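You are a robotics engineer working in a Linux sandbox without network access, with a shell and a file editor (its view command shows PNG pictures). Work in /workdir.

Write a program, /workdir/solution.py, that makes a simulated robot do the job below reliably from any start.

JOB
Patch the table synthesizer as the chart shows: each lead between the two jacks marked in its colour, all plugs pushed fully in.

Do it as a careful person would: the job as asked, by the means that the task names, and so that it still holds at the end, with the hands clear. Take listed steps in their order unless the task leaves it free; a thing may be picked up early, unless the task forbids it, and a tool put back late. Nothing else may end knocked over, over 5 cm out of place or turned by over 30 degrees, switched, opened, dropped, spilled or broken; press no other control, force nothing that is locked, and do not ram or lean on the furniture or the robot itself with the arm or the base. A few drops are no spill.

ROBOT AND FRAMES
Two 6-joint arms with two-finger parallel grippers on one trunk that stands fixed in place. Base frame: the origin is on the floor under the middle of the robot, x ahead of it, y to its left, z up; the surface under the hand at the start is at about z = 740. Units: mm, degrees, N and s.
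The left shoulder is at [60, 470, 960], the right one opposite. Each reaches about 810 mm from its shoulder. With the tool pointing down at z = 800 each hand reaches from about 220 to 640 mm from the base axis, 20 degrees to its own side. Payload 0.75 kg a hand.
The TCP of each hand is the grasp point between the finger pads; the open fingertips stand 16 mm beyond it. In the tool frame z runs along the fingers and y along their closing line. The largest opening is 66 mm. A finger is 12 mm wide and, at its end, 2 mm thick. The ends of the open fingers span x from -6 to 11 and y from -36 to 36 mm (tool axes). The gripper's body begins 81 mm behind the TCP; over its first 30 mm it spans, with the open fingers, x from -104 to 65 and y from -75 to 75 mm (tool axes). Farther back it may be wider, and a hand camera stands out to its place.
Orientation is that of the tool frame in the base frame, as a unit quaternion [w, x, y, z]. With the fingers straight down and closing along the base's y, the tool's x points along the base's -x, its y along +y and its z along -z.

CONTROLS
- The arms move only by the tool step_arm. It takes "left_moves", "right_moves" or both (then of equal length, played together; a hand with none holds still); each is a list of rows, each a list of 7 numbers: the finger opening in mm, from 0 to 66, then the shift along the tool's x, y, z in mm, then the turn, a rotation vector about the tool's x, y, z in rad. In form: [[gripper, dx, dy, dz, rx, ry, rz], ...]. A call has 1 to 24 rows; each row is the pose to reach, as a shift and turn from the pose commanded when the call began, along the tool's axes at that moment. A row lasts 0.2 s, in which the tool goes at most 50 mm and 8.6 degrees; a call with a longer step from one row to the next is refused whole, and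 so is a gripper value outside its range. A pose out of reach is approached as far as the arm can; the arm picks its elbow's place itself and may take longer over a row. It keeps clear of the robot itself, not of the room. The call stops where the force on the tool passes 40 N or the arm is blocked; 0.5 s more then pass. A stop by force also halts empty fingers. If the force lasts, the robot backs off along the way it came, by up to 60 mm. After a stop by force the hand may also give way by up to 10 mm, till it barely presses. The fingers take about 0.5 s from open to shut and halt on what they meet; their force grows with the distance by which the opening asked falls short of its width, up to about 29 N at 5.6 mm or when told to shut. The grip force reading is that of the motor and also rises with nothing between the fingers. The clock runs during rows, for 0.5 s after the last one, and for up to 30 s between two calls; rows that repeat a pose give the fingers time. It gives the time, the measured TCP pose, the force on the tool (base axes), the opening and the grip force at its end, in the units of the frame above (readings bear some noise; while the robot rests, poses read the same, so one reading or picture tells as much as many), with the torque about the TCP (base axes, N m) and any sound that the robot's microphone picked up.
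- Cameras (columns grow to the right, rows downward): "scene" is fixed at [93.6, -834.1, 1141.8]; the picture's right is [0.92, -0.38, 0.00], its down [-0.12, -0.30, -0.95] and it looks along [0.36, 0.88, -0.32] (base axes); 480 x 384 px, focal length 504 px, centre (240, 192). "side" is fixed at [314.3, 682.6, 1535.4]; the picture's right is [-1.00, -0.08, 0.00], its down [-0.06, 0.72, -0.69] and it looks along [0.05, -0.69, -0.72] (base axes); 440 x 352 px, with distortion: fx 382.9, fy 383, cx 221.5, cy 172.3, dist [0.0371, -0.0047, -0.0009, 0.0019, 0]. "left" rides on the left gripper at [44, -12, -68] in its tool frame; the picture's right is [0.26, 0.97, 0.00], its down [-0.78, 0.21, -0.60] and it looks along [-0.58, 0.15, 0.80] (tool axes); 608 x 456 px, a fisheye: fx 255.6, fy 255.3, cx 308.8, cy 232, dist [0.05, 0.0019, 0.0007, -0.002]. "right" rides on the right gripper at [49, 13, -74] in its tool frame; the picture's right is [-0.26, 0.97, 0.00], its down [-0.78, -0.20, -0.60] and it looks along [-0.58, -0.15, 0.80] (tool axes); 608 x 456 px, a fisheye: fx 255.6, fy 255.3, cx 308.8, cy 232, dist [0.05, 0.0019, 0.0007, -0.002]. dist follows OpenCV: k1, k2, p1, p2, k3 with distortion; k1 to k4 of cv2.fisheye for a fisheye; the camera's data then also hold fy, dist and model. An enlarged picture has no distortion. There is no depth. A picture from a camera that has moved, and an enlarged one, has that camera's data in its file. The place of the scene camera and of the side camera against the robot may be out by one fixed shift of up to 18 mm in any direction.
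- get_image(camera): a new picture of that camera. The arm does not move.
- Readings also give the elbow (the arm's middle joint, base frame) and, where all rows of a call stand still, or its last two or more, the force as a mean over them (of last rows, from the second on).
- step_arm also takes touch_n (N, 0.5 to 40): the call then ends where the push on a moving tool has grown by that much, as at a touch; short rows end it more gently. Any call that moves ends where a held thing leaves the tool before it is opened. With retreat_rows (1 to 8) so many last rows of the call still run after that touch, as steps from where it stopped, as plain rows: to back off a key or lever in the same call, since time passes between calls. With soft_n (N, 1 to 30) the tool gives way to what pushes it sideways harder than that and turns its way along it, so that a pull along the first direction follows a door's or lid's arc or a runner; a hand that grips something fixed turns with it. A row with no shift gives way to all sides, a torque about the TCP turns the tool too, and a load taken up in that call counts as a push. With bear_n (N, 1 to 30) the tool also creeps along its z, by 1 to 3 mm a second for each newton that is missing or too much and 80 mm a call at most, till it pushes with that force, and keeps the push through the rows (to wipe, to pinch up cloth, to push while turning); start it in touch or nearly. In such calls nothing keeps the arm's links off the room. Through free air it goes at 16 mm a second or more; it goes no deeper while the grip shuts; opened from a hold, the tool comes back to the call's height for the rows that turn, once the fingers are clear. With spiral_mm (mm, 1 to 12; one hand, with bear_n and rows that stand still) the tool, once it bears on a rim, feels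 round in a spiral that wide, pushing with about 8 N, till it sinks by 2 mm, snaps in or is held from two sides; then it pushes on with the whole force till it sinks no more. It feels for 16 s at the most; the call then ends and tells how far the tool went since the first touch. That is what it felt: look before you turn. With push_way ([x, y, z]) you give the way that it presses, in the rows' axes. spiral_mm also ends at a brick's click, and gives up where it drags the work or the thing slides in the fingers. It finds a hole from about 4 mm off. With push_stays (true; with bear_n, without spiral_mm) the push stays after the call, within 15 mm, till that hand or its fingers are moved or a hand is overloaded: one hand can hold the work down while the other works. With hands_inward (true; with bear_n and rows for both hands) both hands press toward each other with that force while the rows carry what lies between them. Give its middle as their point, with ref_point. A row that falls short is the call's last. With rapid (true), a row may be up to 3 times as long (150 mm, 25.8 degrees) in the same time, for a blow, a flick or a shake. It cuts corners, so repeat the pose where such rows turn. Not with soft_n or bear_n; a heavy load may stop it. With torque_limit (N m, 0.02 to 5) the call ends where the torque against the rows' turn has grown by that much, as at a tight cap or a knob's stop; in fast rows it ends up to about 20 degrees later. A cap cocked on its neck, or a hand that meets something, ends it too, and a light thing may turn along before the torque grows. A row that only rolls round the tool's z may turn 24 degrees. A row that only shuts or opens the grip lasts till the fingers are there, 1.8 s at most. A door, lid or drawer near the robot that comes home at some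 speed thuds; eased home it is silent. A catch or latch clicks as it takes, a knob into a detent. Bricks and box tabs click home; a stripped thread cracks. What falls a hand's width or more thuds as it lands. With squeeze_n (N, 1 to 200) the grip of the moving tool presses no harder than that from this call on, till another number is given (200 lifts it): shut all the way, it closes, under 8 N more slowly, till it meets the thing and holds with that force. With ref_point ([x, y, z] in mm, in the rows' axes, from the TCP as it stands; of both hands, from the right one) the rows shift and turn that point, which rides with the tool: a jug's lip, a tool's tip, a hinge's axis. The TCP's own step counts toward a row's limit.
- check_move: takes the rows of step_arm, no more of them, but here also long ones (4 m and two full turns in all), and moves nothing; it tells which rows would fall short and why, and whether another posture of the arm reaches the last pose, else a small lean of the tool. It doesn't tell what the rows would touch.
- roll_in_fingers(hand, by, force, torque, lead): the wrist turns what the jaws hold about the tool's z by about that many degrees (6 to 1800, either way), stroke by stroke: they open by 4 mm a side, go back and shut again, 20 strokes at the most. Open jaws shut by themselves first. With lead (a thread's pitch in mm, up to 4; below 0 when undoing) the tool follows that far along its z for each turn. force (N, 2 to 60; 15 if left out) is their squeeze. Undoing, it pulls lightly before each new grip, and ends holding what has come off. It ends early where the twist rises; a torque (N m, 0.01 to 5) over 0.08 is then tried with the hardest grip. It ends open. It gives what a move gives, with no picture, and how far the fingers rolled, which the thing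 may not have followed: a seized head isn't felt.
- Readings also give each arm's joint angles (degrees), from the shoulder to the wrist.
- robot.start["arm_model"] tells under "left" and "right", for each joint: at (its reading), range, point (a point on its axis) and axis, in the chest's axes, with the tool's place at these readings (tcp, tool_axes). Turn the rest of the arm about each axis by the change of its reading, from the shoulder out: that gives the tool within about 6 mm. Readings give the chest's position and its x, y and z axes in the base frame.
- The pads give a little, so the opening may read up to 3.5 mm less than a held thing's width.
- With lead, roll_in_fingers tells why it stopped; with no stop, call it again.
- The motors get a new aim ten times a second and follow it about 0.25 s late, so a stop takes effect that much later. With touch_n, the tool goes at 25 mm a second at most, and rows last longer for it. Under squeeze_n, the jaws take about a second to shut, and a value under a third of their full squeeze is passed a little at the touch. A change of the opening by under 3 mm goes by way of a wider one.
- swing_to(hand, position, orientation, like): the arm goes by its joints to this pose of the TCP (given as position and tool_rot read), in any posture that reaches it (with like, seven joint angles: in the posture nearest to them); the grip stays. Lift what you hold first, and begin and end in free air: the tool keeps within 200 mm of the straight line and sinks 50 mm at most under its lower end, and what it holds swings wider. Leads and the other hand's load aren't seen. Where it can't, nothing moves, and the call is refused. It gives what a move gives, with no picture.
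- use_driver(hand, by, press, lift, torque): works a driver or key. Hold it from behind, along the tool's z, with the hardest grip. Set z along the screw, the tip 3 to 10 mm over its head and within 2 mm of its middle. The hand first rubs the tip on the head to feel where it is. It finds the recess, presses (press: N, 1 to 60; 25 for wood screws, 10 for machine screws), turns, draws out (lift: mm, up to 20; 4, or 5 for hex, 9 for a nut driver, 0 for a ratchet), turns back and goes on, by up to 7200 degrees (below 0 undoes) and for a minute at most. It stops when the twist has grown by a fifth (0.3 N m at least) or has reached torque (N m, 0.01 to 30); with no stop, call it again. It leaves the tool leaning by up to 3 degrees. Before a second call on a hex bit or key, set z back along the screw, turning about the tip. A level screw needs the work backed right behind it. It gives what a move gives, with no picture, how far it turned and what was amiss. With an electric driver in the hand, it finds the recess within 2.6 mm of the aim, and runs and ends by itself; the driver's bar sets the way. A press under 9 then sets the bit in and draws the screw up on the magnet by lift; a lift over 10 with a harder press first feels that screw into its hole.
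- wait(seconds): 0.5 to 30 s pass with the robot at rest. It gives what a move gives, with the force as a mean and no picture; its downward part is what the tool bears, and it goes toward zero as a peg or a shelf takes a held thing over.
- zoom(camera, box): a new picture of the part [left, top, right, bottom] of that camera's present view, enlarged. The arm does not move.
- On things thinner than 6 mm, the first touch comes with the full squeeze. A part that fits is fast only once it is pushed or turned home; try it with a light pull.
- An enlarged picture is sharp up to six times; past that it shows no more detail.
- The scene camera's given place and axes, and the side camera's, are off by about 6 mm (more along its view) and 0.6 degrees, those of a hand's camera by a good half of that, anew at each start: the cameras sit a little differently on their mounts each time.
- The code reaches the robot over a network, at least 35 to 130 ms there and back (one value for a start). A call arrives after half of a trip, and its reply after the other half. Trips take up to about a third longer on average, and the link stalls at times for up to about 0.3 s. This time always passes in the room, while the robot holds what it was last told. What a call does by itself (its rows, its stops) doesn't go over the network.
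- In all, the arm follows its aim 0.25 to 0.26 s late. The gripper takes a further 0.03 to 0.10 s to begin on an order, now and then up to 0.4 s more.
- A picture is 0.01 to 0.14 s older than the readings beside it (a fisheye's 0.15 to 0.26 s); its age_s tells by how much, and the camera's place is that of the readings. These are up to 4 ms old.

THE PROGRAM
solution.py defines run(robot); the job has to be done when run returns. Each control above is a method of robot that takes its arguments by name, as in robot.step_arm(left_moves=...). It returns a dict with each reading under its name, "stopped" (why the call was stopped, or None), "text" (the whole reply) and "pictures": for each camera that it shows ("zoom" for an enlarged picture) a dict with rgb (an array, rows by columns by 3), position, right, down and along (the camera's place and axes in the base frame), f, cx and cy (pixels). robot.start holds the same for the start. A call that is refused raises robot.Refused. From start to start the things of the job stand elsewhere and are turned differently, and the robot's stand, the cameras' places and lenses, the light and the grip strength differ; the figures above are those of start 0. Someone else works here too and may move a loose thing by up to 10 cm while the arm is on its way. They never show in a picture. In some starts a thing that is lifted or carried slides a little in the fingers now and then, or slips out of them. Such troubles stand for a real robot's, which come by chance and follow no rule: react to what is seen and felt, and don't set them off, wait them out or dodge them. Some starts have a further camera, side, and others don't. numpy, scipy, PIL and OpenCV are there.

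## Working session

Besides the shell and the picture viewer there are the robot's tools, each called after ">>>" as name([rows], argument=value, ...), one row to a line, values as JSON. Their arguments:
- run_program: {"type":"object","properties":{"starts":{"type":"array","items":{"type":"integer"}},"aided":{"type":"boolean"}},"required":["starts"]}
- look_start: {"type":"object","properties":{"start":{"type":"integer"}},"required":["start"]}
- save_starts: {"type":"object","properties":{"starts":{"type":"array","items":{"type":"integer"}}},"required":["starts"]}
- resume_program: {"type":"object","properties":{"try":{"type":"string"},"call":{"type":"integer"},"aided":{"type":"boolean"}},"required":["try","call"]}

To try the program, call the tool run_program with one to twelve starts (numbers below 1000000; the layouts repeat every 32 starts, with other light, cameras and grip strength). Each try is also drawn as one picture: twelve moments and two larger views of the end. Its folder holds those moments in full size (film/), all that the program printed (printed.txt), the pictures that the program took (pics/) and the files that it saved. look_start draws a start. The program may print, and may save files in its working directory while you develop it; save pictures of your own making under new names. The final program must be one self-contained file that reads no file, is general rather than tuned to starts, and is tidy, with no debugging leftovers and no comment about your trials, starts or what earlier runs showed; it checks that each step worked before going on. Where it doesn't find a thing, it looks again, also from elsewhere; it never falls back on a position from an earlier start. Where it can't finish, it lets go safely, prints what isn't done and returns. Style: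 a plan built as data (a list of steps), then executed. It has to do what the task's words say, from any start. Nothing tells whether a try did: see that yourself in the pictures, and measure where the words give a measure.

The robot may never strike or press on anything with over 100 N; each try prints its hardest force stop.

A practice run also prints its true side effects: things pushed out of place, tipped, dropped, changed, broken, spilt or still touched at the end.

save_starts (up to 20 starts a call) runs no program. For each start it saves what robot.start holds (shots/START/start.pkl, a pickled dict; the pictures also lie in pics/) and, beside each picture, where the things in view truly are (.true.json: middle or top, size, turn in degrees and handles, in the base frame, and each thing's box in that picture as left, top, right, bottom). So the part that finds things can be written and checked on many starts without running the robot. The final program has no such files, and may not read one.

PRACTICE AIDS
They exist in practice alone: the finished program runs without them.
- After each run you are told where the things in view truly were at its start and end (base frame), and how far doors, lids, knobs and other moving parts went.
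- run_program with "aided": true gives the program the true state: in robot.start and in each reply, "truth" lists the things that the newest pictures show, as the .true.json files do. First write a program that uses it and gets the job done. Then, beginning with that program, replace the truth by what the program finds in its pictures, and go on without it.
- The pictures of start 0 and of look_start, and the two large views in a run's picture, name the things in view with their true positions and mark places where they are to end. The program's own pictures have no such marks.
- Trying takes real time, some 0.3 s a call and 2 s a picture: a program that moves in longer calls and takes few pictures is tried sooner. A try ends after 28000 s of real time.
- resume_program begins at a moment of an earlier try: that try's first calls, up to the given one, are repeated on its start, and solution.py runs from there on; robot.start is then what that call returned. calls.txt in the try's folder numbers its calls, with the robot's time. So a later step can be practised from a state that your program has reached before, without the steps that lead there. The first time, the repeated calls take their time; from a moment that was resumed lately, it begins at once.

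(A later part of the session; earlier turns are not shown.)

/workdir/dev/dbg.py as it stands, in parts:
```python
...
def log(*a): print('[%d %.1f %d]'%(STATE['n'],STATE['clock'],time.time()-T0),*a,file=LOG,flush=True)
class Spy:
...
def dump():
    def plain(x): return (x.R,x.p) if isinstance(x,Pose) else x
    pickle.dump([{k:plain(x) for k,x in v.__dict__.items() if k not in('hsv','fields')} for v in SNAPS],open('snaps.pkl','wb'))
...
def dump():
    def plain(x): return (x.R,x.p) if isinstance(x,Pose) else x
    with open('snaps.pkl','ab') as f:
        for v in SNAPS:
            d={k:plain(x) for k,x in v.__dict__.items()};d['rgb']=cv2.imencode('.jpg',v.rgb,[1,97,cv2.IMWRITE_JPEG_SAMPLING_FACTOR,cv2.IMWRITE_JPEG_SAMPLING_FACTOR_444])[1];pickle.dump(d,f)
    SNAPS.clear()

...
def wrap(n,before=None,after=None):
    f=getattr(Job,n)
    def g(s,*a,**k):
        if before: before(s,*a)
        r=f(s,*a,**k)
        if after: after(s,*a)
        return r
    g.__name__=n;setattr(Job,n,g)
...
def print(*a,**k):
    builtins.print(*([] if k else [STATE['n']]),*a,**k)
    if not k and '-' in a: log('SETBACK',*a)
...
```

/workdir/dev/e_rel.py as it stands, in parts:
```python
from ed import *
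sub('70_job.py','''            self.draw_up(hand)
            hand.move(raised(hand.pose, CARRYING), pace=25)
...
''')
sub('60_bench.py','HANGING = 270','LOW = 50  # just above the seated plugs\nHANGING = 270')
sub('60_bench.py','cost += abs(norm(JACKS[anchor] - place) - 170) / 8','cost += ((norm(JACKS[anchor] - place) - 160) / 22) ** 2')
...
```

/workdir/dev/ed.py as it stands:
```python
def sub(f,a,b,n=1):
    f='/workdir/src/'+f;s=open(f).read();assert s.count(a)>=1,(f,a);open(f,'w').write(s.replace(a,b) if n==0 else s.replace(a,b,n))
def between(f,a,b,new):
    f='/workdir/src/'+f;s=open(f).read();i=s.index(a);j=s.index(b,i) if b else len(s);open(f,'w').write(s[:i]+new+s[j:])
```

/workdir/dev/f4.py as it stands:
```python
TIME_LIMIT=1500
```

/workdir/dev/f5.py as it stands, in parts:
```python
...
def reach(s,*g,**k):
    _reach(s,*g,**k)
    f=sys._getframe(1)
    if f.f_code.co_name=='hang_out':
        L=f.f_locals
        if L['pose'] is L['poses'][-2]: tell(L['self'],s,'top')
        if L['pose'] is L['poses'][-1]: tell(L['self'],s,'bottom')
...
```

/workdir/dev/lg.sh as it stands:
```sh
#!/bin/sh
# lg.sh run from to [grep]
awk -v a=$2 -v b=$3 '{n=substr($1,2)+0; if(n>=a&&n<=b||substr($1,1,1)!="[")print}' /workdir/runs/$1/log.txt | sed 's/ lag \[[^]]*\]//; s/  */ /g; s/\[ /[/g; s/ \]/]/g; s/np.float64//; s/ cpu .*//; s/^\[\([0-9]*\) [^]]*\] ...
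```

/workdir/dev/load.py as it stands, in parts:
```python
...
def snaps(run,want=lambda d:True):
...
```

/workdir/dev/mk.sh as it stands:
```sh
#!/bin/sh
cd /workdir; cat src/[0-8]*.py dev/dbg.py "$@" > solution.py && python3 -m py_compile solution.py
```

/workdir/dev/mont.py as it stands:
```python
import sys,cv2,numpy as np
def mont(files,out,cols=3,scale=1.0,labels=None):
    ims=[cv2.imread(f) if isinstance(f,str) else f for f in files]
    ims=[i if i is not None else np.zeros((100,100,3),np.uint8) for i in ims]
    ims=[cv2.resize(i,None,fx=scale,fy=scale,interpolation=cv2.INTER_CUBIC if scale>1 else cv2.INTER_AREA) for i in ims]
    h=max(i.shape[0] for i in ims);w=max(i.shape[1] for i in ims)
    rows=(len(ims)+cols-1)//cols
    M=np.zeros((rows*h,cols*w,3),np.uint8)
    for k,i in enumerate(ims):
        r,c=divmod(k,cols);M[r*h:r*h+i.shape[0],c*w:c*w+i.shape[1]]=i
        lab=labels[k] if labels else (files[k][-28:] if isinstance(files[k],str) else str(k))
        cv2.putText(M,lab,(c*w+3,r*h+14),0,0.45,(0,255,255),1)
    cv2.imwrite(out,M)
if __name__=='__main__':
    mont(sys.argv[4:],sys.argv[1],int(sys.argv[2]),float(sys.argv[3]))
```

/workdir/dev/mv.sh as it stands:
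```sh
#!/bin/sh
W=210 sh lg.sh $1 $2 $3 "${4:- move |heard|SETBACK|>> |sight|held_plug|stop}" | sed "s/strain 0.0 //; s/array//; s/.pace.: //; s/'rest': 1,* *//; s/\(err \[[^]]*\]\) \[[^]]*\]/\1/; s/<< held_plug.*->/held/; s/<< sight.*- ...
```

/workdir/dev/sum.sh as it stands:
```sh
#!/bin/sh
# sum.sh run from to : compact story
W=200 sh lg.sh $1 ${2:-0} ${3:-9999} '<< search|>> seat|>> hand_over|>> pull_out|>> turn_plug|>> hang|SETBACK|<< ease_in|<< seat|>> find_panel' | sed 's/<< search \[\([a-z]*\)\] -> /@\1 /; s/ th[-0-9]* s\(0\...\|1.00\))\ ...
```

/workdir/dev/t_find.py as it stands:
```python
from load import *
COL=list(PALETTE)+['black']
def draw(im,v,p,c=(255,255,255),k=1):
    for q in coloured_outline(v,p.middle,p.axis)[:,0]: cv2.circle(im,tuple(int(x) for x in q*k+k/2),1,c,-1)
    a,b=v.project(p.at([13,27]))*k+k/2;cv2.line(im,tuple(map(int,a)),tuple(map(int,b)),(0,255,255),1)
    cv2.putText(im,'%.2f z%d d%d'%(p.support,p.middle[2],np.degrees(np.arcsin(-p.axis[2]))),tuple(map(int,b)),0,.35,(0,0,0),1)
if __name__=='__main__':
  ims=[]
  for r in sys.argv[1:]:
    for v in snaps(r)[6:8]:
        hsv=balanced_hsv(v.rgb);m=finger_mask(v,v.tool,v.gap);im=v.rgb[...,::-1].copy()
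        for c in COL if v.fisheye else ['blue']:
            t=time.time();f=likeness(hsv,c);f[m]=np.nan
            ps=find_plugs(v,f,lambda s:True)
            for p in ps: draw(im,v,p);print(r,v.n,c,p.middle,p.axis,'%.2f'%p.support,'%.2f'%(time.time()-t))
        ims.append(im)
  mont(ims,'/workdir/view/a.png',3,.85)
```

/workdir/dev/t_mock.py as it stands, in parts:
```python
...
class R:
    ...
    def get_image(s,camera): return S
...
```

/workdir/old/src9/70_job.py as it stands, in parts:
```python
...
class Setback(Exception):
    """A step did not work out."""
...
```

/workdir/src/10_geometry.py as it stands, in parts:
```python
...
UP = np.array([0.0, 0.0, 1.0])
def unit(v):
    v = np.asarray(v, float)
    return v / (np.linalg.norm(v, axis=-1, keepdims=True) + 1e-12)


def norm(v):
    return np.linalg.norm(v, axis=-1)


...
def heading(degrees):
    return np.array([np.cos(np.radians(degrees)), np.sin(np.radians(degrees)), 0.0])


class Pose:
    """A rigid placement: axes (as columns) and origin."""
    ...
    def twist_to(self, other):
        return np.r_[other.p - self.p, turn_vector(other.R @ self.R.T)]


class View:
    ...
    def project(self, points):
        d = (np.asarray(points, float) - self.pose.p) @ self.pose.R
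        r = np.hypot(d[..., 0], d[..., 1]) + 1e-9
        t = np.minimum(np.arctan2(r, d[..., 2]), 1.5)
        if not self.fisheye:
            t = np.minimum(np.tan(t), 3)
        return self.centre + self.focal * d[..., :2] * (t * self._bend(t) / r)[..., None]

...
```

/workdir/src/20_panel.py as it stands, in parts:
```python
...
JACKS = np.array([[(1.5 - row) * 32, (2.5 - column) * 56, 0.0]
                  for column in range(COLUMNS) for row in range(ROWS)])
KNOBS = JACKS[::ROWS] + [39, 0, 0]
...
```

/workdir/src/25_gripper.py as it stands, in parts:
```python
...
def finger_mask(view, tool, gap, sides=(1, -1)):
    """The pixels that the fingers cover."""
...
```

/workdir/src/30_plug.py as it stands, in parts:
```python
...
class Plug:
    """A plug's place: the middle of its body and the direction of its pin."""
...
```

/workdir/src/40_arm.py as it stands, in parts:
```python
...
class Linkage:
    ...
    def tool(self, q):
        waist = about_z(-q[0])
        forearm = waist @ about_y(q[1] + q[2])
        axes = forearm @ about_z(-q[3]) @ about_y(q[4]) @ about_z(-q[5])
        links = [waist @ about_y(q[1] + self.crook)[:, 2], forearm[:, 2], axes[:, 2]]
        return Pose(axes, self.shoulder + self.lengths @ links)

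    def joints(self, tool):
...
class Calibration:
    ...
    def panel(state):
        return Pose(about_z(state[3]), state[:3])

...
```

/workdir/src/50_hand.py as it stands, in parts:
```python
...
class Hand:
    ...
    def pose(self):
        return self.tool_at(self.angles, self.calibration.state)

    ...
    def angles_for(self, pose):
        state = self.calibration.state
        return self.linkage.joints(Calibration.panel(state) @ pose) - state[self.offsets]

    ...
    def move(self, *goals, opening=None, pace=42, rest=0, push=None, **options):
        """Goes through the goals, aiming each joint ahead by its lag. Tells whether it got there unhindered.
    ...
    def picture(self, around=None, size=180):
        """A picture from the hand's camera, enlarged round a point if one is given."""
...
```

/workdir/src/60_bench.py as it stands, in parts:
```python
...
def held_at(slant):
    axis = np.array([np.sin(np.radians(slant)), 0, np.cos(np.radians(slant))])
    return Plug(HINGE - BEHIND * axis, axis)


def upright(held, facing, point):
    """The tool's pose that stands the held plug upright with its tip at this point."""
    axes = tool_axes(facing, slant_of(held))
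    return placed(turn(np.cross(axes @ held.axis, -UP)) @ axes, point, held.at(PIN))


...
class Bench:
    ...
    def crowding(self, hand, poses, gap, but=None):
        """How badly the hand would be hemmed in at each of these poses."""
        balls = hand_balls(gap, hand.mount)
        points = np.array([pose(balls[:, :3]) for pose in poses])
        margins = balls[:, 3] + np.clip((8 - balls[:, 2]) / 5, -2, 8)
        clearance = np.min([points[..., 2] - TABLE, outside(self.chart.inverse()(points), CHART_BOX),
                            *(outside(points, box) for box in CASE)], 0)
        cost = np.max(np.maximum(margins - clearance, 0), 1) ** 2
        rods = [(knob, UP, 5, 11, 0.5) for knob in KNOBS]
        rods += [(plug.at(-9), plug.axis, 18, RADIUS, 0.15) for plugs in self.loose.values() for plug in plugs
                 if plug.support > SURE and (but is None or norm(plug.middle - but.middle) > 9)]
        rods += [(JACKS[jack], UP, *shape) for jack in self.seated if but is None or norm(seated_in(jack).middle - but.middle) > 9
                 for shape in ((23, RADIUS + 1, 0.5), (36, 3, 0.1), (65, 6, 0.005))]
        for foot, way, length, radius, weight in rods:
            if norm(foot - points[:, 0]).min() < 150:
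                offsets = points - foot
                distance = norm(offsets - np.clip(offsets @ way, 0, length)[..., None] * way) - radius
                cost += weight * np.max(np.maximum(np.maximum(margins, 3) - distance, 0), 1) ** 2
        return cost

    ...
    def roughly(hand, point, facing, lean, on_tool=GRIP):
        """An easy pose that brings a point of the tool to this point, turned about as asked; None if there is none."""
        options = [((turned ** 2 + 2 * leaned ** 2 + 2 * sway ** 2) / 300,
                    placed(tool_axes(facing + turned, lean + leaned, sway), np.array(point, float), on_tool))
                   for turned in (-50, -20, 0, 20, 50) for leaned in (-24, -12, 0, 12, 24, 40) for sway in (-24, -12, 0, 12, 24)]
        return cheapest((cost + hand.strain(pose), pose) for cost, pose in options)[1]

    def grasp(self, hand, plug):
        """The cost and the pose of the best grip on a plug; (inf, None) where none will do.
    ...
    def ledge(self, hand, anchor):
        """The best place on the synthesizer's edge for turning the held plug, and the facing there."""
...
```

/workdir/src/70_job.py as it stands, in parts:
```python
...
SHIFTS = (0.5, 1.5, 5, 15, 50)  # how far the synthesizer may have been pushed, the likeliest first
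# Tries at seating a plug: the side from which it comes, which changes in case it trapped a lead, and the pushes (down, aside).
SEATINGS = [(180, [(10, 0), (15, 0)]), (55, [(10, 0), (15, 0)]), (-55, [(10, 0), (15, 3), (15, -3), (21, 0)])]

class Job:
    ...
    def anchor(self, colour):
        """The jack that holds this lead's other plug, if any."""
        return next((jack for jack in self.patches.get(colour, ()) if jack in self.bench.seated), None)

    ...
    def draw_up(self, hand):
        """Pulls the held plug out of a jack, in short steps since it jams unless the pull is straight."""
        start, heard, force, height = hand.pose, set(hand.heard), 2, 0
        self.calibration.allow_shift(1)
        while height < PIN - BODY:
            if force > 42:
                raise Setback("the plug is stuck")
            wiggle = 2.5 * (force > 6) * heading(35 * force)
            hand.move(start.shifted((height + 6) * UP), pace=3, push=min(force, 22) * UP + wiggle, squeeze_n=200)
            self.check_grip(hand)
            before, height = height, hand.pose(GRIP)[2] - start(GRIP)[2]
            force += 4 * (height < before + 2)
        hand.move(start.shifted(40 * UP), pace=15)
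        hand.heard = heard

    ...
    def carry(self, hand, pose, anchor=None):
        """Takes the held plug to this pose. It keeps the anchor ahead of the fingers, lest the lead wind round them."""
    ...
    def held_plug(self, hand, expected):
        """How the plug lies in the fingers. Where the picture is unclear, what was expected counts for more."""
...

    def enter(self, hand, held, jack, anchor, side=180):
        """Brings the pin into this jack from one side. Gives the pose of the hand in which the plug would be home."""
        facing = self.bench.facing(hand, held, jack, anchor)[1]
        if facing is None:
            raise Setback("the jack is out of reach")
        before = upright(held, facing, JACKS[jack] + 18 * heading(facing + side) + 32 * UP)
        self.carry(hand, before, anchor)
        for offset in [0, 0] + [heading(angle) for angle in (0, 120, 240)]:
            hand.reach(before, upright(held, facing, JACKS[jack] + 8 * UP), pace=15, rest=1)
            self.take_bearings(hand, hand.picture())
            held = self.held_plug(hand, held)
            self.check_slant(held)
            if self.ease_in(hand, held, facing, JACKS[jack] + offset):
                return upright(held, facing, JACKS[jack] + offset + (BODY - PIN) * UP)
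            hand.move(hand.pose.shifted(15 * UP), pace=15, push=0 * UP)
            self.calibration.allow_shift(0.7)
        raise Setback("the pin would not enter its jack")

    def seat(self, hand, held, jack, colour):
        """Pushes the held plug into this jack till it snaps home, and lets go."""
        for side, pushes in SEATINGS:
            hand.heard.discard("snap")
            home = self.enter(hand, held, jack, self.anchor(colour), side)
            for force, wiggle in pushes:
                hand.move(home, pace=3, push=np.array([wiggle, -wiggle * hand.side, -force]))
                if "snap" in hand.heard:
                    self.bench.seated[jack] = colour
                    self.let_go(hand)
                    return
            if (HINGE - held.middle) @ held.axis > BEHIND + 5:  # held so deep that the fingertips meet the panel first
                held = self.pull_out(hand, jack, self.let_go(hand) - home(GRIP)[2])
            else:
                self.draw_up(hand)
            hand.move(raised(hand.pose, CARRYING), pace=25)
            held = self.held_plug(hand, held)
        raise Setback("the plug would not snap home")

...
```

```bash
cd /workdir/dev && cat load.py && PYTHONPATH=. python3 - <<'E'
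from ed import *
between('70_job.py','    def enter(','        for offset in [0, 0]','''    def sweep(self, hand, held, facing, jack, way):
        """Draws the pin over the panel past this jack, to push off a lead that may lie across it."""
        def at(along, height):
            return upright(held, facing, JACKS[jack] + along * heading(way) + 4.5 * heading(way + 90) + height * UP)

        hand.reach(at(-14, 32), at(-14, 5), pace=12)
        hand.move(at(-14, 0), at(20, 0), pace=4, push=-1.5 * UP)
        hand.move(at(20, 32), pace=12)

    def enter(self, hand, held, jack, anchor, sweeps=()):
        """Brings the pin into this jack. Gives the pose of the hand in which the plug would be home."""
        facing = self.bench.facing(hand, held, jack, anchor)[1]
        if facing is None:
            raise Setback("the jack is out of reach")
        before = upright(held, facing, JACKS[jack] - 18 * heading(facing) + 32 * UP)
        self.carry(hand, before, anchor)
        for way in sweeps:
            self.sweep(hand, held, facing, jack, way)
''')
sub('70_job.py','''# Tries at seating a plug: the side from which it comes, which changes in case it trapped a lead, and the pushes (down, aside).
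SEATINGS = [(180, [(10, 0), (15, 0)]), (55, [(10, 0), (15, 0)]), (-55, [(10, 0), (15, 3), (15, -3), (21, 0)])]''','''# Tries at seating a plug: the ways in which to sweep the jack first, in case a lead was trapped, and the pushes (down, aside).
SEATINGS = [([], [(10, 0), (15, 0)]), ([135], [(10, 0), (15, 0)]), ([-135], [(10, 0), (15, 3), (15, -3), (21, 0)]),
            ([-45], [(10, 0), (15, 0)]), ([45], [(10, 0), (15, 0)])]''')
sub('70_job.py','for side, pushes in SEATINGS','for sweeps, pushes in SEATINGS')
sub('70_job.py','self.anchor(colour), side)','self.anchor(colour), sweeps)')
E
cat > mkres.py <<'E'
# mkres.py run call 'seated dict' : writes dev/res.py defining restore(robot) -> job
import sys,pickle,re,numpy as np
run,n=sys.argv[1],int(sys.argv[2]);D='/workdir/runs/'+run+'/'
def items(f):
    f=open(D+f,'rb')
    while 1:
        try: yield pickle.load(f)
        except EOFError: return
calls=[c for c in items('calls.pkl') if c['n']<=n];snaps=[s for s in items('snaps.pkl') if s['n']<=n+int(sys.argv[3]) ]
pan=None
for l in open(D+'log.txt'):
    m=re.match(r'\[(\d+) .*bearings .*panel \[(.*)\] (\S+)',l)
    if m and int(m[1])<=n: pan=[*map(float,m[2].split()),np.radians(float(m[3]))]
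H={}
for h in('left','right'):
    s=[s for s in snaps if s['hand']==h][-1];c=[c for c in calls if c['hand']==h and c['n']<=s['n']][-1]
    H[h]=dict(tool=s['tool'],mount=s['mount'],q=c['q'],aim=[c for c in calls if c['hand']==h][-1]['aims'][-1])
S=pickle.load(open('/workdir/shots/2/start.pkl','rb'))
open('/workdir/dev/res.py','w').write('''
RES=pickle.loads(%r)
def restore(robot):
    pan,H,model,chest=RES
    st=dict(robot.start);st.setdefault('arm_model',model);st.setdefault('chest position',chest)
    st['pictures']={c:robot.get_image(camera=c)['pictures'][c] for c in('left','right','scene')}
    robot.start=st;job=Job(robot);c=job.calibration;c.state[:4]=pan;c.covariance*=0.002
    for h in job.hands:
        d=H[h.name];c.state[h.offsets]=h.linkage.joints(c.panel(c.state)@Pose(*d['tool']))-d['q']
        c.state[h.mount_error]=h.told_mount.twist_to(Pose(*d['mount']));h.aim=h.linkage.tool(d['aim'])
    job.patches=dict(red=(0,8),yellow=(1,12),pink=(3,5),green=(6,9),blue=(11,16),purple=(7,17),black=(19,20),orange=(15,21))
    return job
def run(robot):
    try: experiment(restore(Spy(robot)))
    except Exception: log(traceback.format_exc());print('EXC')
    dump()
'''%pickle.dumps((pan,H,S['arm_model'],S['chest position'])))
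E
python3 mkres.py 031_start347 712 3
cat > x1.py <<'E'
def experiment(job):
    L,R=job.hands;job.parked={L};job.active=R;STATE['tag']='orange'
    job.bench.seated={j:c for c,p in job.patches.items() if c!='orange' for j in p}
    job.seat(R,job.held_plug(R,held_at(42)),21,'orange')
    print('seated')
wrap('sweep',lambda s,h,*a:h.picture(JACKS[21],150),lambda s,h,*a:h.picture(JACKS[21],150))
E
cd .. && sh dev/mk.sh dev/f4.py dev/res.py dev/x1.py
```

```text
import glob,sys,pickle,json,time,os
sys.path.insert(0,'/workdir/dev')
from mont import mont
for _f in sorted(glob.glob('/workdir/src/[0-8]*.py')): exec(compile(open(_f).read(),_f,'exec'))
np.set_printoptions(precision=2,suppress=True,linewidth=200)
def snaps(run,want=lambda d:True):
    out=[];ds=[]
    with open(glob.glob(f'/workdir/runs/{run}')[0]+'/snaps.pkl','rb') as f:
        while True:
            try: d=pickle.load(f)
            except EOFError: break
            ds+=d if isinstance(d,list) else [d]
    for d in ds:
        if not want(d): continue
        v=View.__new__(View);v.__dict__={k:Pose(*x) if k in('pose','told','tool','mount') else x for k,x in d.items()};out.append(v)
        if v.rgb.ndim<3: v.rgb=cv2.imdecode(v.rgb,1)
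    return out
```

>>> resume_program(try="031_start347", call=712, aided=true)

```text
start 347: the program ran to its end; ended at 868 s after 3 calls; force stops 0; side effects: synth tone knob was changed; patch orange lead a is still touched; picture: runs/032_start347/film.png
truly, at the start (base frame, mm): red patch lead middle [462.0, -426.0, 743.0]; red plug middle [452.0, -330.0, 746.0], turned 123.0 degrees; red plug middle [490.0, -334.0, 746.0], turned 15.0 degrees; yellow patch lead middle [464.0, 293.0, 743.0]; yellow plug middle [444.0, 199.0, 746.0], turned 32.0 degrees; yellow plug middle [481.0, 198.0, 746.0], turned 132.0 degrees; pink patch lead middle [685.0, 238.0, 743.0]; pink plug middle [640.0, 152.0, 746.0], turned -1.0 degrees; pink plug middle [676.0, 142.0, 746.0], turned 145.0 degrees; green patch lead middle [347.0, -411.0, 743.0]; green plug middle [351.0, -313.0, 746.0], turned 7.0 degrees; green plug middle [388.0, -322.0, 746.0], turned 155.0 degrees; purple patch lead middle [671.0, -460.0, 743.0]; purple plug middle [639.0, -369.0, 746.0], turned 164.0 degrees; purple plug middle [677.0, -363.0, 746.0], turned 29.0 degrees; blue patch lead middle [390.0, 254.0, 743.0]
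truly, at the end (base frame, mm): red patch lead middle [576.0, 3.0, 830.0]; red plug middle [541.0, 55.0, 807.0], turned 10.0 degrees; red plug middle [527.0, -56.0, 807.0], turned 18.0 degrees; yellow patch lead middle [540.0, -29.0, 840.0]; yellow plug middle [509.0, 59.0, 807.0], turned 144.0 degrees; yellow plug middle [519.0, -112.0, 807.0], turned -75.0 degrees; pink patch lead middle [488.0, 41.0, 892.0]; pink plug middle [502.0, 3.0, 807.0], turned 178.0 degrees; pink plug middle [446.0, 67.0, 807.0], turned -74.0 degrees; green patch lead middle [503.0, -27.0, 884.0]; green plug middle [495.0, -52.0, 807.0], turned -6.0 degrees; green plug middle [470.0, 7.0, 807.0], turned 51.0 degrees; purple patch lead middle [483.0, -68.0, 857.0]; purple plug middle [480.0, -163.0, 807.0], turned -3.0 degrees; purple plug middle [439.0, 11.0, 807.0], turned -144.0 degrees; blue patch lead middle [507.0, -87.0, 844.0]
3 EXC
```

```bash
cd /workdir; cat runs/032_start347/log.txt | tail
```

```text
  File "solution.py", line 1824, in g
    t=time.process_time();r=f(s,*a,**k);log('<<',n,fmt(a),'->',fmt(r),'cpu %.2f'%(time.process_time()-t));return r
                            ~^^^^^^^^^^
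  File "solution.py", line 1520, in held_plug
    self.check_grip(hand)
    ~~~~~~~~~~~~~~~^^^^^^
  File "solution.py", line 1456, in check_grip
    raise Setback(f"the fingers stand {hand.gap} mm apart, which is not a plug")
<run_path>.Setback: the fingers stand 10.8 mm apart, which is not a plug
```

```bash
cd /workdir && sed -i 's/job.active=R;/job.active=R;R.opening=0;/' dev/x1.py && sh dev/mk.sh dev/f4.py dev/res.py dev/x1.py
```

```text
(no output)
```

>>> resume_program(try="031_start347", call=712, aided=true)

```text
start 347: the program ran to its end; ended at 923 s after 58 calls; force stops 0; side effects: synth tone knob was changed; picture: runs/033_start347/film.png
truly, at the start (base frame, mm): red patch lead middle [462.0, -426.0, 743.0]; red plug middle [452.0, -330.0, 746.0], turned 123.0 degrees; red plug middle [490.0, -334.0, 746.0], turned 15.0 degrees; yellow patch lead middle [464.0, 293.0, 743.0]; yellow plug middle [444.0, 199.0, 746.0], turned 32.0 degrees; yellow plug middle [481.0, 198.0, 746.0], turned 132.0 degrees; pink patch lead middle [685.0, 238.0, 743.0]; pink plug middle [640.0, 152.0, 746.0], turned -1.0 degrees; pink plug middle [676.0, 142.0, 746.0], turned 145.0 degrees; green patch lead middle [347.0, -411.0, 743.0]; green plug middle [351.0, -313.0, 746.0], turned 7.0 degrees; green plug middle [388.0, -322.0, 746.0], turned 155.0 degrees; purple patch lead middle [671.0, -460.0, 743.0]; purple plug middle [639.0, -369.0, 746.0], turned 164.0 degrees; purple plug middle [677.0, -363.0, 746.0], turned 29.0 degrees; blue patch lead middle [390.0, 254.0, 743.0]
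truly, at the end (base frame, mm): red patch lead middle [576.0, 3.0, 830.0]; red plug middle [541.0, 55.0, 807.0], turned 10.0 degrees; red plug middle [527.0, -56.0, 807.0], turned 19.0 degrees; yellow patch lead middle [540.0, -29.0, 840.0]; yellow plug middle [509.0, 59.0, 807.0], turned 144.0 degrees; yellow plug middle [519.0, -112.0, 807.0], turned -74.0 degrees; pink patch lead middle [488.0, 41.0, 892.0]; pink plug middle [502.0, 3.0, 807.0], turned 177.0 degrees; pink plug middle [446.0, 67.0, 807.0], turned -74.0 degrees; green patch lead middle [503.0, -27.0, 884.0]; green plug middle [495.0, -52.0, 807.0], turned -6.0 degrees; green plug middle [470.0, 7.0, 807.0], turned 51.0 degrees; purple patch lead middle [483.0, -68.0, 857.0]; purple plug middle [480.0, -163.0, 807.0], turned -3.0 degrees; purple plug middle [439.0, 11.0, 807.0], turned -145.0 degrees; blue patch lead middle [507.0, -87.0, 844.0]
58 seated
```

```bash
cd /workdir/dev; sh mv.sh 033_start347 0 60; cat show.py; python3 - <<'E'
from load import *
vs=snaps('033_start347',lambda d:d['by']=='<lambda>')
print([v.n for v in vs])
import cv2
cv2.imwrite('/workdir/view/a.png',np.hstack([cv2.resize(v.rgb,(600,600)) for v in vs])[...,::-1])
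E
```

```text
4 held Plug([5.9 -0. 7.3] [0.67 -0.01 0.75] th42 s0.58)
4 >> seat [r, Plug([5.9 -0. 7.3] [0.67 -0.01 0.75] th42 s0.58), 21, orange]
5 r move [1.8 -141 59] err [-1. -0.3 1.6] F [-0.1, 0.6, 1.1] gap 10 24 {32}
7 r move [21 -140 33] err [1.1 -0.7 -0.2] F [-3.2, -1.8, 0.8] gap 10 25 {15, }
9 held Plug([6.1 -0.1 7.1] [0.66 -0. 0.75] th42 s0.65)
10 r move [21 -139 30] err [0.9 -0.1 1.2] F [-2.3, -3.1, 1.8] gap 10 25 {3}
11 r move [20 -139 24] err [-0.2 0.1 -0.6] F [1.4, 0.2, 3.1] gap 10 25 {3, push: ([-0., -0., -2.])}
12 r move [21 -139 22] err [0.3 -0. -0.7] F [1.4, 1.5, 3.6] gap 10 24 {3, push: ([0.34, -0.05, -2.74])}
13 r move [20 -139 14] err [-0.4 -0.1 2.6] F [1.7, 1.5, 15] gap 10 25 {3, push: ([0, 0, -10])}
14 r move [20 -139 14] err [-0.3 -0.1 2.5] F [-2.4, -1.3, 17] gap 10 24 {3, push: ([0, 0, -15])}
15 r move [20 -139 15] err [-0.3 0.3 -4.9] F [3.9, 2.2, -9.3] gap 10 25 {3, push: ([0., 0., 2.]), squeeze_n: 200}
16 r move [20 -139 19] err [0.2 0. -2.1] F [-1.4, -1.0, -5.7] gap 10 24 {3, push: ([0., 0., 6.]), squeeze_n: 200}
17 r move [22 -138 29] err [1.5 0.6 3.6] F [0.6, 0.3, -3.4] gap 10 24 {3, push: ([0., 0., 6.]), squeeze_n: 200}
18 r move [20 -138 54] err [0.1 1.4 -0.2] F [0.6, 0.4, -2.5] gap 10 25 {15}
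19 r move [20 -139 119] err [-0.7 -1. -0.5] F [-0.1, 0.6, -2.9] gap 10 24 {25}
20 held Plug([5.7 -0.1 7.2] [0.66 -0.01 0.75] th42 s0.59)
21 r move [3.7 -141 58] err [1.1 -0.2 1.] F [-1.3, 0.6, 2.2] gap 10 25 {32}
24 r move [26 -153 31] err [-0.9 -0.8 0.3] F [-0.8, 0.4, 1.2] gap 10 25 {12}
25 r move [6. -131 26] err [2.8 -2.6 0.] F [-1.4, -4.0, 3.9] gap 10 24 {4, push: ([-0. , -0. , -1.5])}
26 r move [3.1 -128 56] err [-0.1 0.5 -1.3] F [0.4, -0.6, -3.4] gap 10 25 {12}
28 r move [19 -140 32] err [-1.1 -0.6 -1.2] F [-3.8, -1.1, 1.7] gap 10 25 {15, }
30 held Plug([5.8 -0.1 6.9] [0.66 -0. 0.75] th41 s0.64)
31 r move [21 -139 29] err [0.2 0.3 0.4] F [-2.5, -2.8, 1.1] gap 10 25 {3}
32 r move [21 -139 23] err [0.5 -0. -1.6] F [1.3, 0.9, 2.4] gap 10 25 {3, push: ([-0., -0., -2.])}
33 r move [21 -138 14] err [0.9 0.5 2.7] F [-2.1, -0.2, 15] gap 10 24 {3, push: ([0, 0, -10])}
34 r move [21 -139 14] err [0.6 0.2 2.3] F [2.8, 2.7, 16] gap 10 24 {3, push: ([0, 0, -15])}
35 r move [20 -139 15] err [-0.6 -0.4 -4.8] F [2.4, 1.8, -8.3] gap 10 24 {3, push: ([0., 0., 2.]), squeeze_n: 200}
36 r move [20 -139 18] err [-0.6 -0.4 -2.4] F [-1.6, -1.2, -6.2] gap 10 25 {3, push: ([0., 0., 6.]), squeeze_n: 200}
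37 r move [22 -137 28] err [1. 1.1 3.2] F [-0.1, 0.3, -2.3] gap 10 24 {3, push: ([0., 0., 6.]), squeeze_n: 200}
38 r move [24 -135 40] err [3. 3.1 6.6] F [-0.9, -0.6, -3.3] gap 10 24 {3, push: ([0., 0., 6.]), squeeze_n: 200}
39 r move [21 -139 52] err [0.3 -0.1 -1.6] F [2.4, 2.2, -2.3] gap 10 25 {15}
40 r move [22 -140 118] err [0.5 -0.8 -1.3] F [0.0, 0.2, -2.5] gap 10 25 {25}
41 held Plug([5.6 -0. 7.] [0.67 -0.01 0.74] th42 s0.61)
42 r move [1.7 -140 57] err [-1. 0.9 -0.6] F [-0.5, 1.0, 1.1] gap 10 25 {32}
45 r move [34 -133 30] err [0.6 -0.7 -0.] F [-0.4, 0.5, 1.5] gap 10 24 {12}
46 r move [9.3 -156 25] err [-0.3 0.8 -0.1] F [3.0, 3.6, -1.1] gap 10 25 {4, push: ([-0. , -0. , -1.5])}
47 r move [10 -155 56] err [0.5 1. -1.] F [0.4, -0.2, -3.1] gap 10 24 {12}
49 r move [20 -139 33] err [-0.2 -0.2 -0.6] F [-2.7, -2.8, 0.4] gap 10 25 {15, }
51 held Plug([5.6 -0.1 6.8] [0.67 -0.01 0.74] th42 s0.61)
52 r move [21 -139 28] err [0.4 0.1 0.3] F [-3.0, -3.4, 1.5] gap 10 25 {3}
53 r move [20 -140 23] err [-0.2 -0.6 -0.8] F [1.6, 0.2, 4.3] gap 10 25 {3, push: ([-0., -0., -2.])}
54 r move [21 -139 22] err [0.2 0.1 -0.6] F [-3.7, -2.7, 3.8] gap 10 24 {3, push: ([0.25, 0.91, -2.74])}
55 TEXT heard: snap
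55 r move [20 -139 11] err [-0.4 -0.1 0.1] F [4.3, 3.3, 9.8] gap 10 24 {3, push: ([0, 0, -10])}
56 r move [20 -139 12] err [-0.1 0. 0.3] F [1.1, 1.1, -5.9] gap 10 24 {push: ([0., 0., 0.])}
57 r move [20 -139 12] err [0. 0. 0.] F [0.6, 0.4, -0.2] gap 20 0.1 {opening: 21}
58 r move [-39 -147 110] err [0.3 -0.9 1.4] F [0.8, -0.3, -2.8] gap 20 0.0 {25}
# show.py run n1 n2 ... : pictures with overlays
from load import *
from t_find import draw
def render(v):
    im=np.ascontiguousarray(v.rgb[...,::-1])
    for J in JACKS:
        q=v.project(J+np.array([6.3*heading(a) for a in range(0,360,45)]+[[0,0,0]]))
        if not v.fisheye:
            for u in q: cv2.circle(im,tuple(int(round(x)) for x in u),1,(0,255,0),-1)
        else: cv2.circle(im,tuple(int(round(x)) for x in q[-1]),1,(0,255,0),-1)
    if v.by=='held_plug':
        p=find_held_plug(v,v.mount,held_at(42),14);w=copy.copy(v);w.pose=v.mount
        for q in fine_outline(w,p.middle,p.axis)[:,0]: cv2.circle(im,tuple(int(round(x)) for x in q),1,(255,255,0),-1)
        t=v.tool(p.at(PIN));cv2.drawMarker(im,tuple(int(x) for x in v.project(t*[1,1,0])),(255,0,255),0,8)
        cv2.putText(im,'tip %s th%.0f s%.2f'%(t.round(1),slant_of(p),p.support),(5,40),0,.6,(0,255,255),2)
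    if v.by in('plugs_near','close_up') and v.tag:
        f=colour_fields(v,finger_mask(v,v.tool,v.gap),[v.tag])[v.tag]
        for p in find_plugs(v,f,lambda s:True,v.tag=="black"): draw(im,v,p)
    return im
if __name__=='__main__':
    ims=[];labs=[];run=None
    for a in sys.argv[1:]:
        if 'start' in a: run=a;continue
        lo,hi=(list(map(int,a.split('-')))*2)[:2] if '-' in a else (int(a),)*2
        for v in snaps(run,lambda d:lo<=d['n']<=hi): ims.append(render(v));labs.append('%s %d %s %s'%(run[4:],v.n,v.by,v.tag))
    c=2 if len(ims)<=4 else 3 if len(ims)<=9 else 4
    mont(ims,'/workdir/view/a.png',c,{2:1,3:.75,4:.6}[c],labs)
[23, 27, 44, 48]
```

View /workdir/view/a.png

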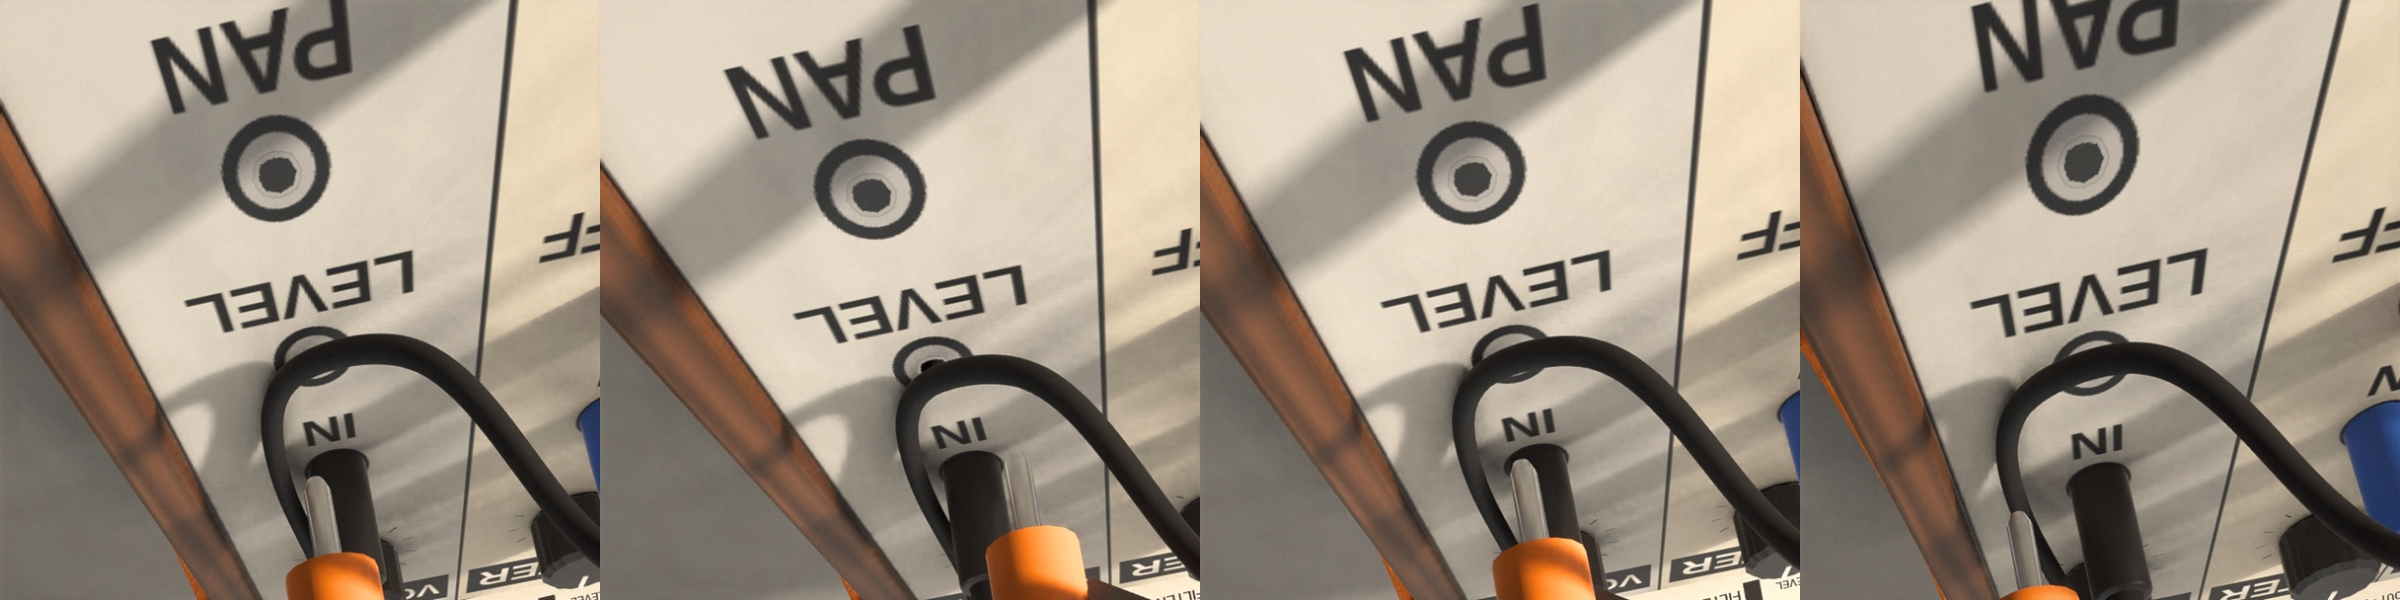

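```bash
cd /workdir/dev && sh sum.sh 031_start347 0 620; cat ../src/25_gripper.py
```

```text
0 FINDPANEL 19 FINDPANEL
44 @red [r, [47 -254 -47] [-0.04 0.98 -0.17] 0.92 turn hang 67 seat8r th41 T OK
85 @red [r, [39 -191 -34] [-0.23 -0.61 -0.76] 0.84 turn 103 seat0r th36 T OK
123 @yellow [l, [-67 272 -49] [0.11 -0.99 0.] 0.87 turn hang 147 seat1l th38 T OK
165 @yellow [l, [44 245 -43] [-0.5 0.76 -0.42] 0.85 turn 183 RELAY T 195 pull9r 205 seat12r th40 T OK
222 @pink [l, [132 252 -49] [-0.17 -0.98 0.04] 0.94 turn hang 246 seat5l th37 T OK
285 @pink [r, [115 35 6.2] [0.71 0.71 -0.01] 0.64 turn 306 seat3r th40 T OK
321 @green [r, [-93 -252 -47] [0.14 0.97 -0.19] 0.93 turn hang 345 seat9r th38 T OK
364 @green [r, [50 -192 -31] [0.14 -0.49 -0.86] 0.87 turn 380 seat6r th38 T OK
398 @blue [l, [-120 224 -47] [-0.11 -0.99 -0.13] 0.95 turn hang 422 seat11l th40 T OK
445 @blue [l, [-35 191 -30] [-0.22 0.38 -0.9] 0.73 turn 460 RELAY T 477 pull14r 487 seat16r th41 T OK
503 @purple [r, [200 -269 -49] [-0.27 0.96 0.04] 0.80 turn hang 527 seat17r th44 T OK
546 @purple [r, [2.4 -208 -34] [-0.38 -0.51 -0.77] 0.91 554 seat7r th45 T OK
575 @black [l, [63 253 -49] [0.26 -0.97 -0.03] 0.81 turn 591 RELAY hang T 615 pull15r 
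# ---------------------------------------------------------------- the gripper's shape (tool axes)

GRIP = np.array([3.0, 0.0, 11.0])  # where the axis of a held plug passes between the pads
HINGE = np.array([8.3, 0.0, 11.0])  # the point about which a lightly held plug turns when its tail is pushed up
# The edges of a fingertip that the hand's camera sees; y counts from the pad outward.
FINGER_EDGES = np.array([[[12.8, 14.6, -9], [8.3, 2, 16]], [[8, 0, 16], [-1.55, 0, 16]],
                         [[-1.55, 0, 16], [-10.8, 2.5, -9]]])
# A finger as tapered blocks, each given by its two end faces: z, the range of x, the range of y.
FINGER = [[(16, -1.55, 8.2, 0, 2), (-35, -20.5, 18, 5.1, 27.5)],
          [(-35, -21, 24, 5.1, 30), (-72, -31, 30, 6, 34)]]
# The rest of the hand as balls (x, y, z, radius): its rail, its bracket and its wrist.
HOUSING = np.array([(x, y, -91, 10) for x in (-22, 0, 22) for y in range(-68, 69, 17)]
                   + [(x, y, -100, 14) for x in (-50, -75, -98) for y in (-18, 18)] + [(0, 0, -150, 50), (0, 0, -220, 55)])


def corners(block):
    return np.array([(x, y, face[0]) for face in block for x in face[1:3] for y in face[3:]], float)


def finger_mask(view, tool, gap, sides=(1, -1)):
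    """The pixels that the fingers cover."""
    mask = np.zeros(view.rgb.shape[:2], np.uint8)
    for side in sides:
        for block in FINGER:
            points = tool((corners(block) + [0, gap / 2, 0]) * [1, side, 1])
            pixels = view.project(np.linspace(points[:, None], points[None], 5).reshape(-1, 3))
            cv2.fillConvexPoly(mask, cv2.convexHull(np.int32(pixels)), 1)
    return cv2.dilate(mask, np.ones((3, 3)), iterations=int(view.focal[0] / 120)) > 0


def hand_balls(gap, mount):
    """The whole hand as balls (x, y, z, radius); those of the fingers are mere points."""
    faces = np.r_[np.linspace(*FINGER[0], 8), np.linspace(*FINGER[1], 4)[1:]]
    fingers = [(x, side * (y + gap / 2), face[0], 0) for face in faces for x in np.linspace(*face[1:3], 3)
               for y in face[3:] for side in (1, -1)]
    return np.r_[fingers, HOUSING, [(*mount([0, 0, -7]), 16)]]
```

```bash
cd /workdir/dev && sh mv.sh 031_start347 283 308 " move |grasp|sight|>> |stop"; grep -n "watch\|" ../runs/031_start347/calls.txt | sed -n 258,262p; cat wat.py
```

```text
285 >> pick [r, Plug([115 35 6.2] [0.71 0.71 -0.01] th91 s0.64), pink]
286 l move [-214 509 181] err [-0.1 0.9 -2.4] F [4.5, 0.0, 0.2] gap 66 0.0 {}
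286 << grasp [r, Plug([115 35 6.2] [0.71 0.71 -0.01] th91 s0.64)] -> [24, Pose([114 36 19] z[0.36 0.19 -0.91])]
287 r move [101 32 36] err [-2.6 2.5 -0.7] F [0.9, 0.9, 3.2] gap 31 0.0 {opening: 32}
288 sight Plug([114 35 6.7] [0.69 0.72 -0.02] th91 s0.66)
288 << grasp [r, Plug([114 35 6.7] [0.69 0.72 -0.02] th91 s0.66)] -> [17, Pose([107 31 16] z[0.36 0.19 -0.91])]
290 r move [102 26 34] err [1.2 -1.6 -2.1] F [1.0, 0.7, 2.2] gap 31 0.0 {opening: 32}
291 sight Plug([115 36 8.2] [0.68 0.73 0.02] th88 s0.82)
292 r move [107 31 25] err [-0.4 -0.3 0.4] F [-7.8, -6.2, 2.4] gap 20 0.1 {opening: 21, 12}
293 r move [114 35 12] err [0.3 0.5 3.4] F [-7.2, -6.4, 2.3] gap 20 0.1 {8, push: ([0., 0., 0.])}
294 r move [114 35 7.6] err [0.6 0.2 -1.4] F [3.0, 2.9, 10] gap 20 0.0 {8, push: ([-0.33, -0.55, -2.])}
295 r move [114 35 7.6] err [0.1 0. -0.] F [7.3, 6.3, 4.7] gap 20 0.1 {push: ([-0., -0., -2.])}
296 r move [116 35 7.5] err [0. 0. 0.] F [8.9, 7.3, 3.1] gap 10 24 {opening: 0, squeeze_n: 200}
297 r move [111 32 39] err [-1.2 -0.5 -1.9] F [7.2, 6.0, -1.8] gap 10 24 {20}
297 >> turn_plug [r, 5]
299 r move [-85 26 98] err [-1.5 -1.5 -1.3] F [-0.4, 0.6, 0.5] gap 10 25 {32}
301 r move [-82 26 36] err [1.5 -1.5 1.4] F [0.7, 0.0, 1.5] gap 10 25 {32}
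302 r move [-83 28 12] err [-0.1 0. 0.5] F [0.7, 1.1, 1.4] gap 11 5.4 {squeeze_n: 4, }
303 r move [-78 30 -21] err [-3.1 2.5 0.4] F [-4.4, -5.0, 1.0] gap 11 4.6 {6, push: ([0., 0., 0.])}
304 r move [-87 29 -19] err [-0.2 1.7 0.6] F [3.8, 5.9, -2.0] gap 10 24 {squeeze_n: 200, 6}
305 r move [-91 28 50] err [-0.3 0.4 0.5] F [0.0, -0.6, -1.2] gap 10 24 
306 >> seat [r, Plug([6.4 -0. 10] [0.64 -0.01 0.77] th40 s0.60), 3, pink]
307 r move [-63 136 59] err [-0.4 -0.5 -1.7] F [-0.8, -2.5, 1.7] gap 10 24 {32}
258:258 307.5 s step_arm
259:259 308.6 s step_arm
260:260 310.4 s step_arm
261:261 310.5 s zoom
262:262 314.3 s step_arm
# wat.py run [n...] : debug scene zooms (last one if no n)
import sys,glob,json,numpy as np
from mont import mont
fs=[];args=sys.argv[1:]
def scene(run):
    out=[]
    for f in sorted(glob.glob(f'/workdir/runs/{run}/pics/*zoom*.json'),key=lambda f:int(f.split('/')[-1].split('_')[0])):
        p=json.load(open(f))['position']
        if np.linalg.norm(np.subtract(p,json.load(open(f'/workdir/runs/{run}/pics/000_scene.json'))['position']))<5: out.append(f[:-4]+'png')
    return out
for i,a in enumerate(args):
    if 'start' in a:
        S=scene(a)
        if i+1==len(args) or 'start' in args[i+1]: fs.append(S[-1])
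    elif a=='all': fs+=S
    else: fs.append(S[int(a)])
c=2 if len(fs)<=4 else 3 if len(fs)<=9 else 4
mont(fs,'/workdir/view/a.png',c,{2:1.4,3:1,4:.85}[c])
```

```bash
cd /workdir/dev && PYTHONPATH=. python3 - <<'E'
from ed import *
sub('60_bench.py','rods = [(knob, UP, 5, 11, 0.5) for knob in KNOBS]','rods = [(knob, UP, 10, 16, 2) for knob in KNOBS]')
sub('70_job.py','if force > 42:','if force > 62:')
E
cat > t_knob.py <<'E'
from load import *
S=pickle.load(open('/workdir/shots/2/start.pkl','rb'))
class R: start=S
j=Job(R);j.calibration.state[:4]=477.7,-84.1,795.5,np.radians(-8.1)
for p in [([114,35,6.7],[.69,.72,0]),([100,0,6],[0,1,0]),([70,0,6],[0,1,0]),([60,28,6],[0,1,0]),([50,0,6],[0,1,0]),([87,0,6],[-1,0,0]),([100,-170,6],[-1,0,0]),([87,-190,-30],[0,-.5,-.8])]:
    print(p,[round(j.bench.grasp(h,Plug(*p))[0],1) for h in j.hands])
for jk in (0,4,8,12,16,20): print(jk,[j.bench.facing(h,held_at(40),jk) for h in j.hands])
for x in (0,1):
  h=j.hands[x];h.angles=h.angles_for(j.bench.roughly(h,(150,250*h.side,0),0,10));print(j.bench.ledge(h,None))
E
python3 t_knob.py; sed -i 's/(knob, UP, 10, 16, 2)/(knob, UP, 5, 11, 0.5)/' ../src/60_bench.py; python3 t_knob.py;  sed -i 's/(knob, UP, 5, 11, 0.5)/(knob, UP, 10, 16, 2)/' ../src/60_bench.py
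```

```text
([114, 35, 6.7], [0.69, 0.72, 0]) [inf, np.float64(28.7)]
([100, 0, 6], [0, 1, 0]) [inf, np.float64(9.1)]
([70, 0, 6], [0, 1, 0]) [inf, np.float64(4.1)]
([60, 28, 6], [0, 1, 0]) [np.float64(29.7), np.float64(30.2)]
([50, 0, 6], [0, 1, 0]) [np.float64(15.7), np.float64(3.9)]
([87, 0, 6], [-1, 0, 0]) [inf, inf]
([100, -170, 6], [-1, 0, 0]) [inf, np.float64(7.2)]
([87, -190, -30], [0, -0.5, -0.8]) [inf, np.float64(5.8)]
0 [(np.float64(0.0036), -12), (np.float64(0.18215325982323674), 36)]
4 [(np.float64(0.0036), -18), (np.float64(0.0036), 12)]
8 [(np.float64(0.0324), -24), (np.float64(0.0036), 12)]
12 [(inf, None), (np.float64(0.0036), 12)]
16 [(inf, None), (np.float64(0.0036), 12)]
20 [(inf, None), (np.float64(0.03540599555402489), 6)]
(array([ 48., 180.,   3.]), -90)
(array([ 112., -180.,    3.]), 90)
([114, 35, 6.7], [0.69, 0.72, 0]) [inf, np.float64(17.8)]
([100, 0, 6], [0, 1, 0]) [inf, np.float64(5.8)]
([70, 0, 6], [0, 1, 0]) [inf, np.float64(4.1)]
([60, 28, 6], [0, 1, 0]) [np.float64(10.9), np.float64(6.5)]
([50, 0, 6], [0, 1, 0]) [np.float64(15.7), np.float64(3.9)]
([87, 0, 6], [-1, 0, 0]) [inf, np.float64(4.6)]
([100, -170, 6], [-1, 0, 0]) [inf, np.float64(2.5)]
([87, -190, -30], [0, -0.5, -0.8]) [inf, np.float64(5.8)]
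0 [(np.float64(0.0036), -12), (np.float64(0.18215325982323674), 36)]
4 [(np.float64(0.0036), -18), (np.float64(0.0036), 12)]
8 [(np.float64(0.0324), -24), (np.float64(0.0036), 12)]
12 [(inf, None), (np.float64(0.0036), 12)]
16 [(inf, None), (np.float64(0.0036), 12)]
20 [(inf, None), (np.float64(0.03540599555402489), 6)]
(array([ 48., 180.,   3.]), -90)
(array([ 112., -180.,    3.]), 90)
```

```bash
cd /workdir/dev && cat > knobs.py <<'E'
from load import *
run=sys.argv[1];ks=eval(sys.argv[2]);lo,hi=int(sys.argv[3]),int(sys.argv[4])
ims=[]
for v in snaps(run,lambda d:lo<=d['n']<=hi):
    for k in ks:
        K=KNOBS[k]+[0,0,14];s=unit(v.pose.p-K);u=v.project(K);H,W=v.rgb.shape[:2]
        res=v.focal[0]/norm(v.pose.p-K)
        if s[2]<.5 or res<1.1 or not(20<u[0]<W-20 and 20<u[1]<H-20) or (K-v.pose.p)@v.pose.R[:,2]<0: continue
        if finger_mask(v,v.tool,v.gap)[int(u[1]),int(u[0])]: continue
        g=K+np.stack([*np.meshgrid(np.linspace(20,-20,120),np.linspace(20,-20,120),indexing='ij'),np.zeros((120,120))],-1)
        p=v.project(g).astype(np.float32);im=cv2.remap(v.rgb,p[...,0],p[...,1],cv2.INTER_CUBIC)[...,::-1].copy()
        cv2.putText(im,'%d k%d'%(v.n,k),(2,12),0,.45,(0,0,255),1);ims.append(im)
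ims+=[0*ims[0]]*(-len(ims)%12)
cv2.imwrite('/workdir/view/a.png',np.vstack([np.hstack(ims[i:i+12]) for i in range(0,len(ims),12)]));print(len(ims))
E
python3 knobs.py 031_start347 "[2]" 0 715
```

```text
24
```

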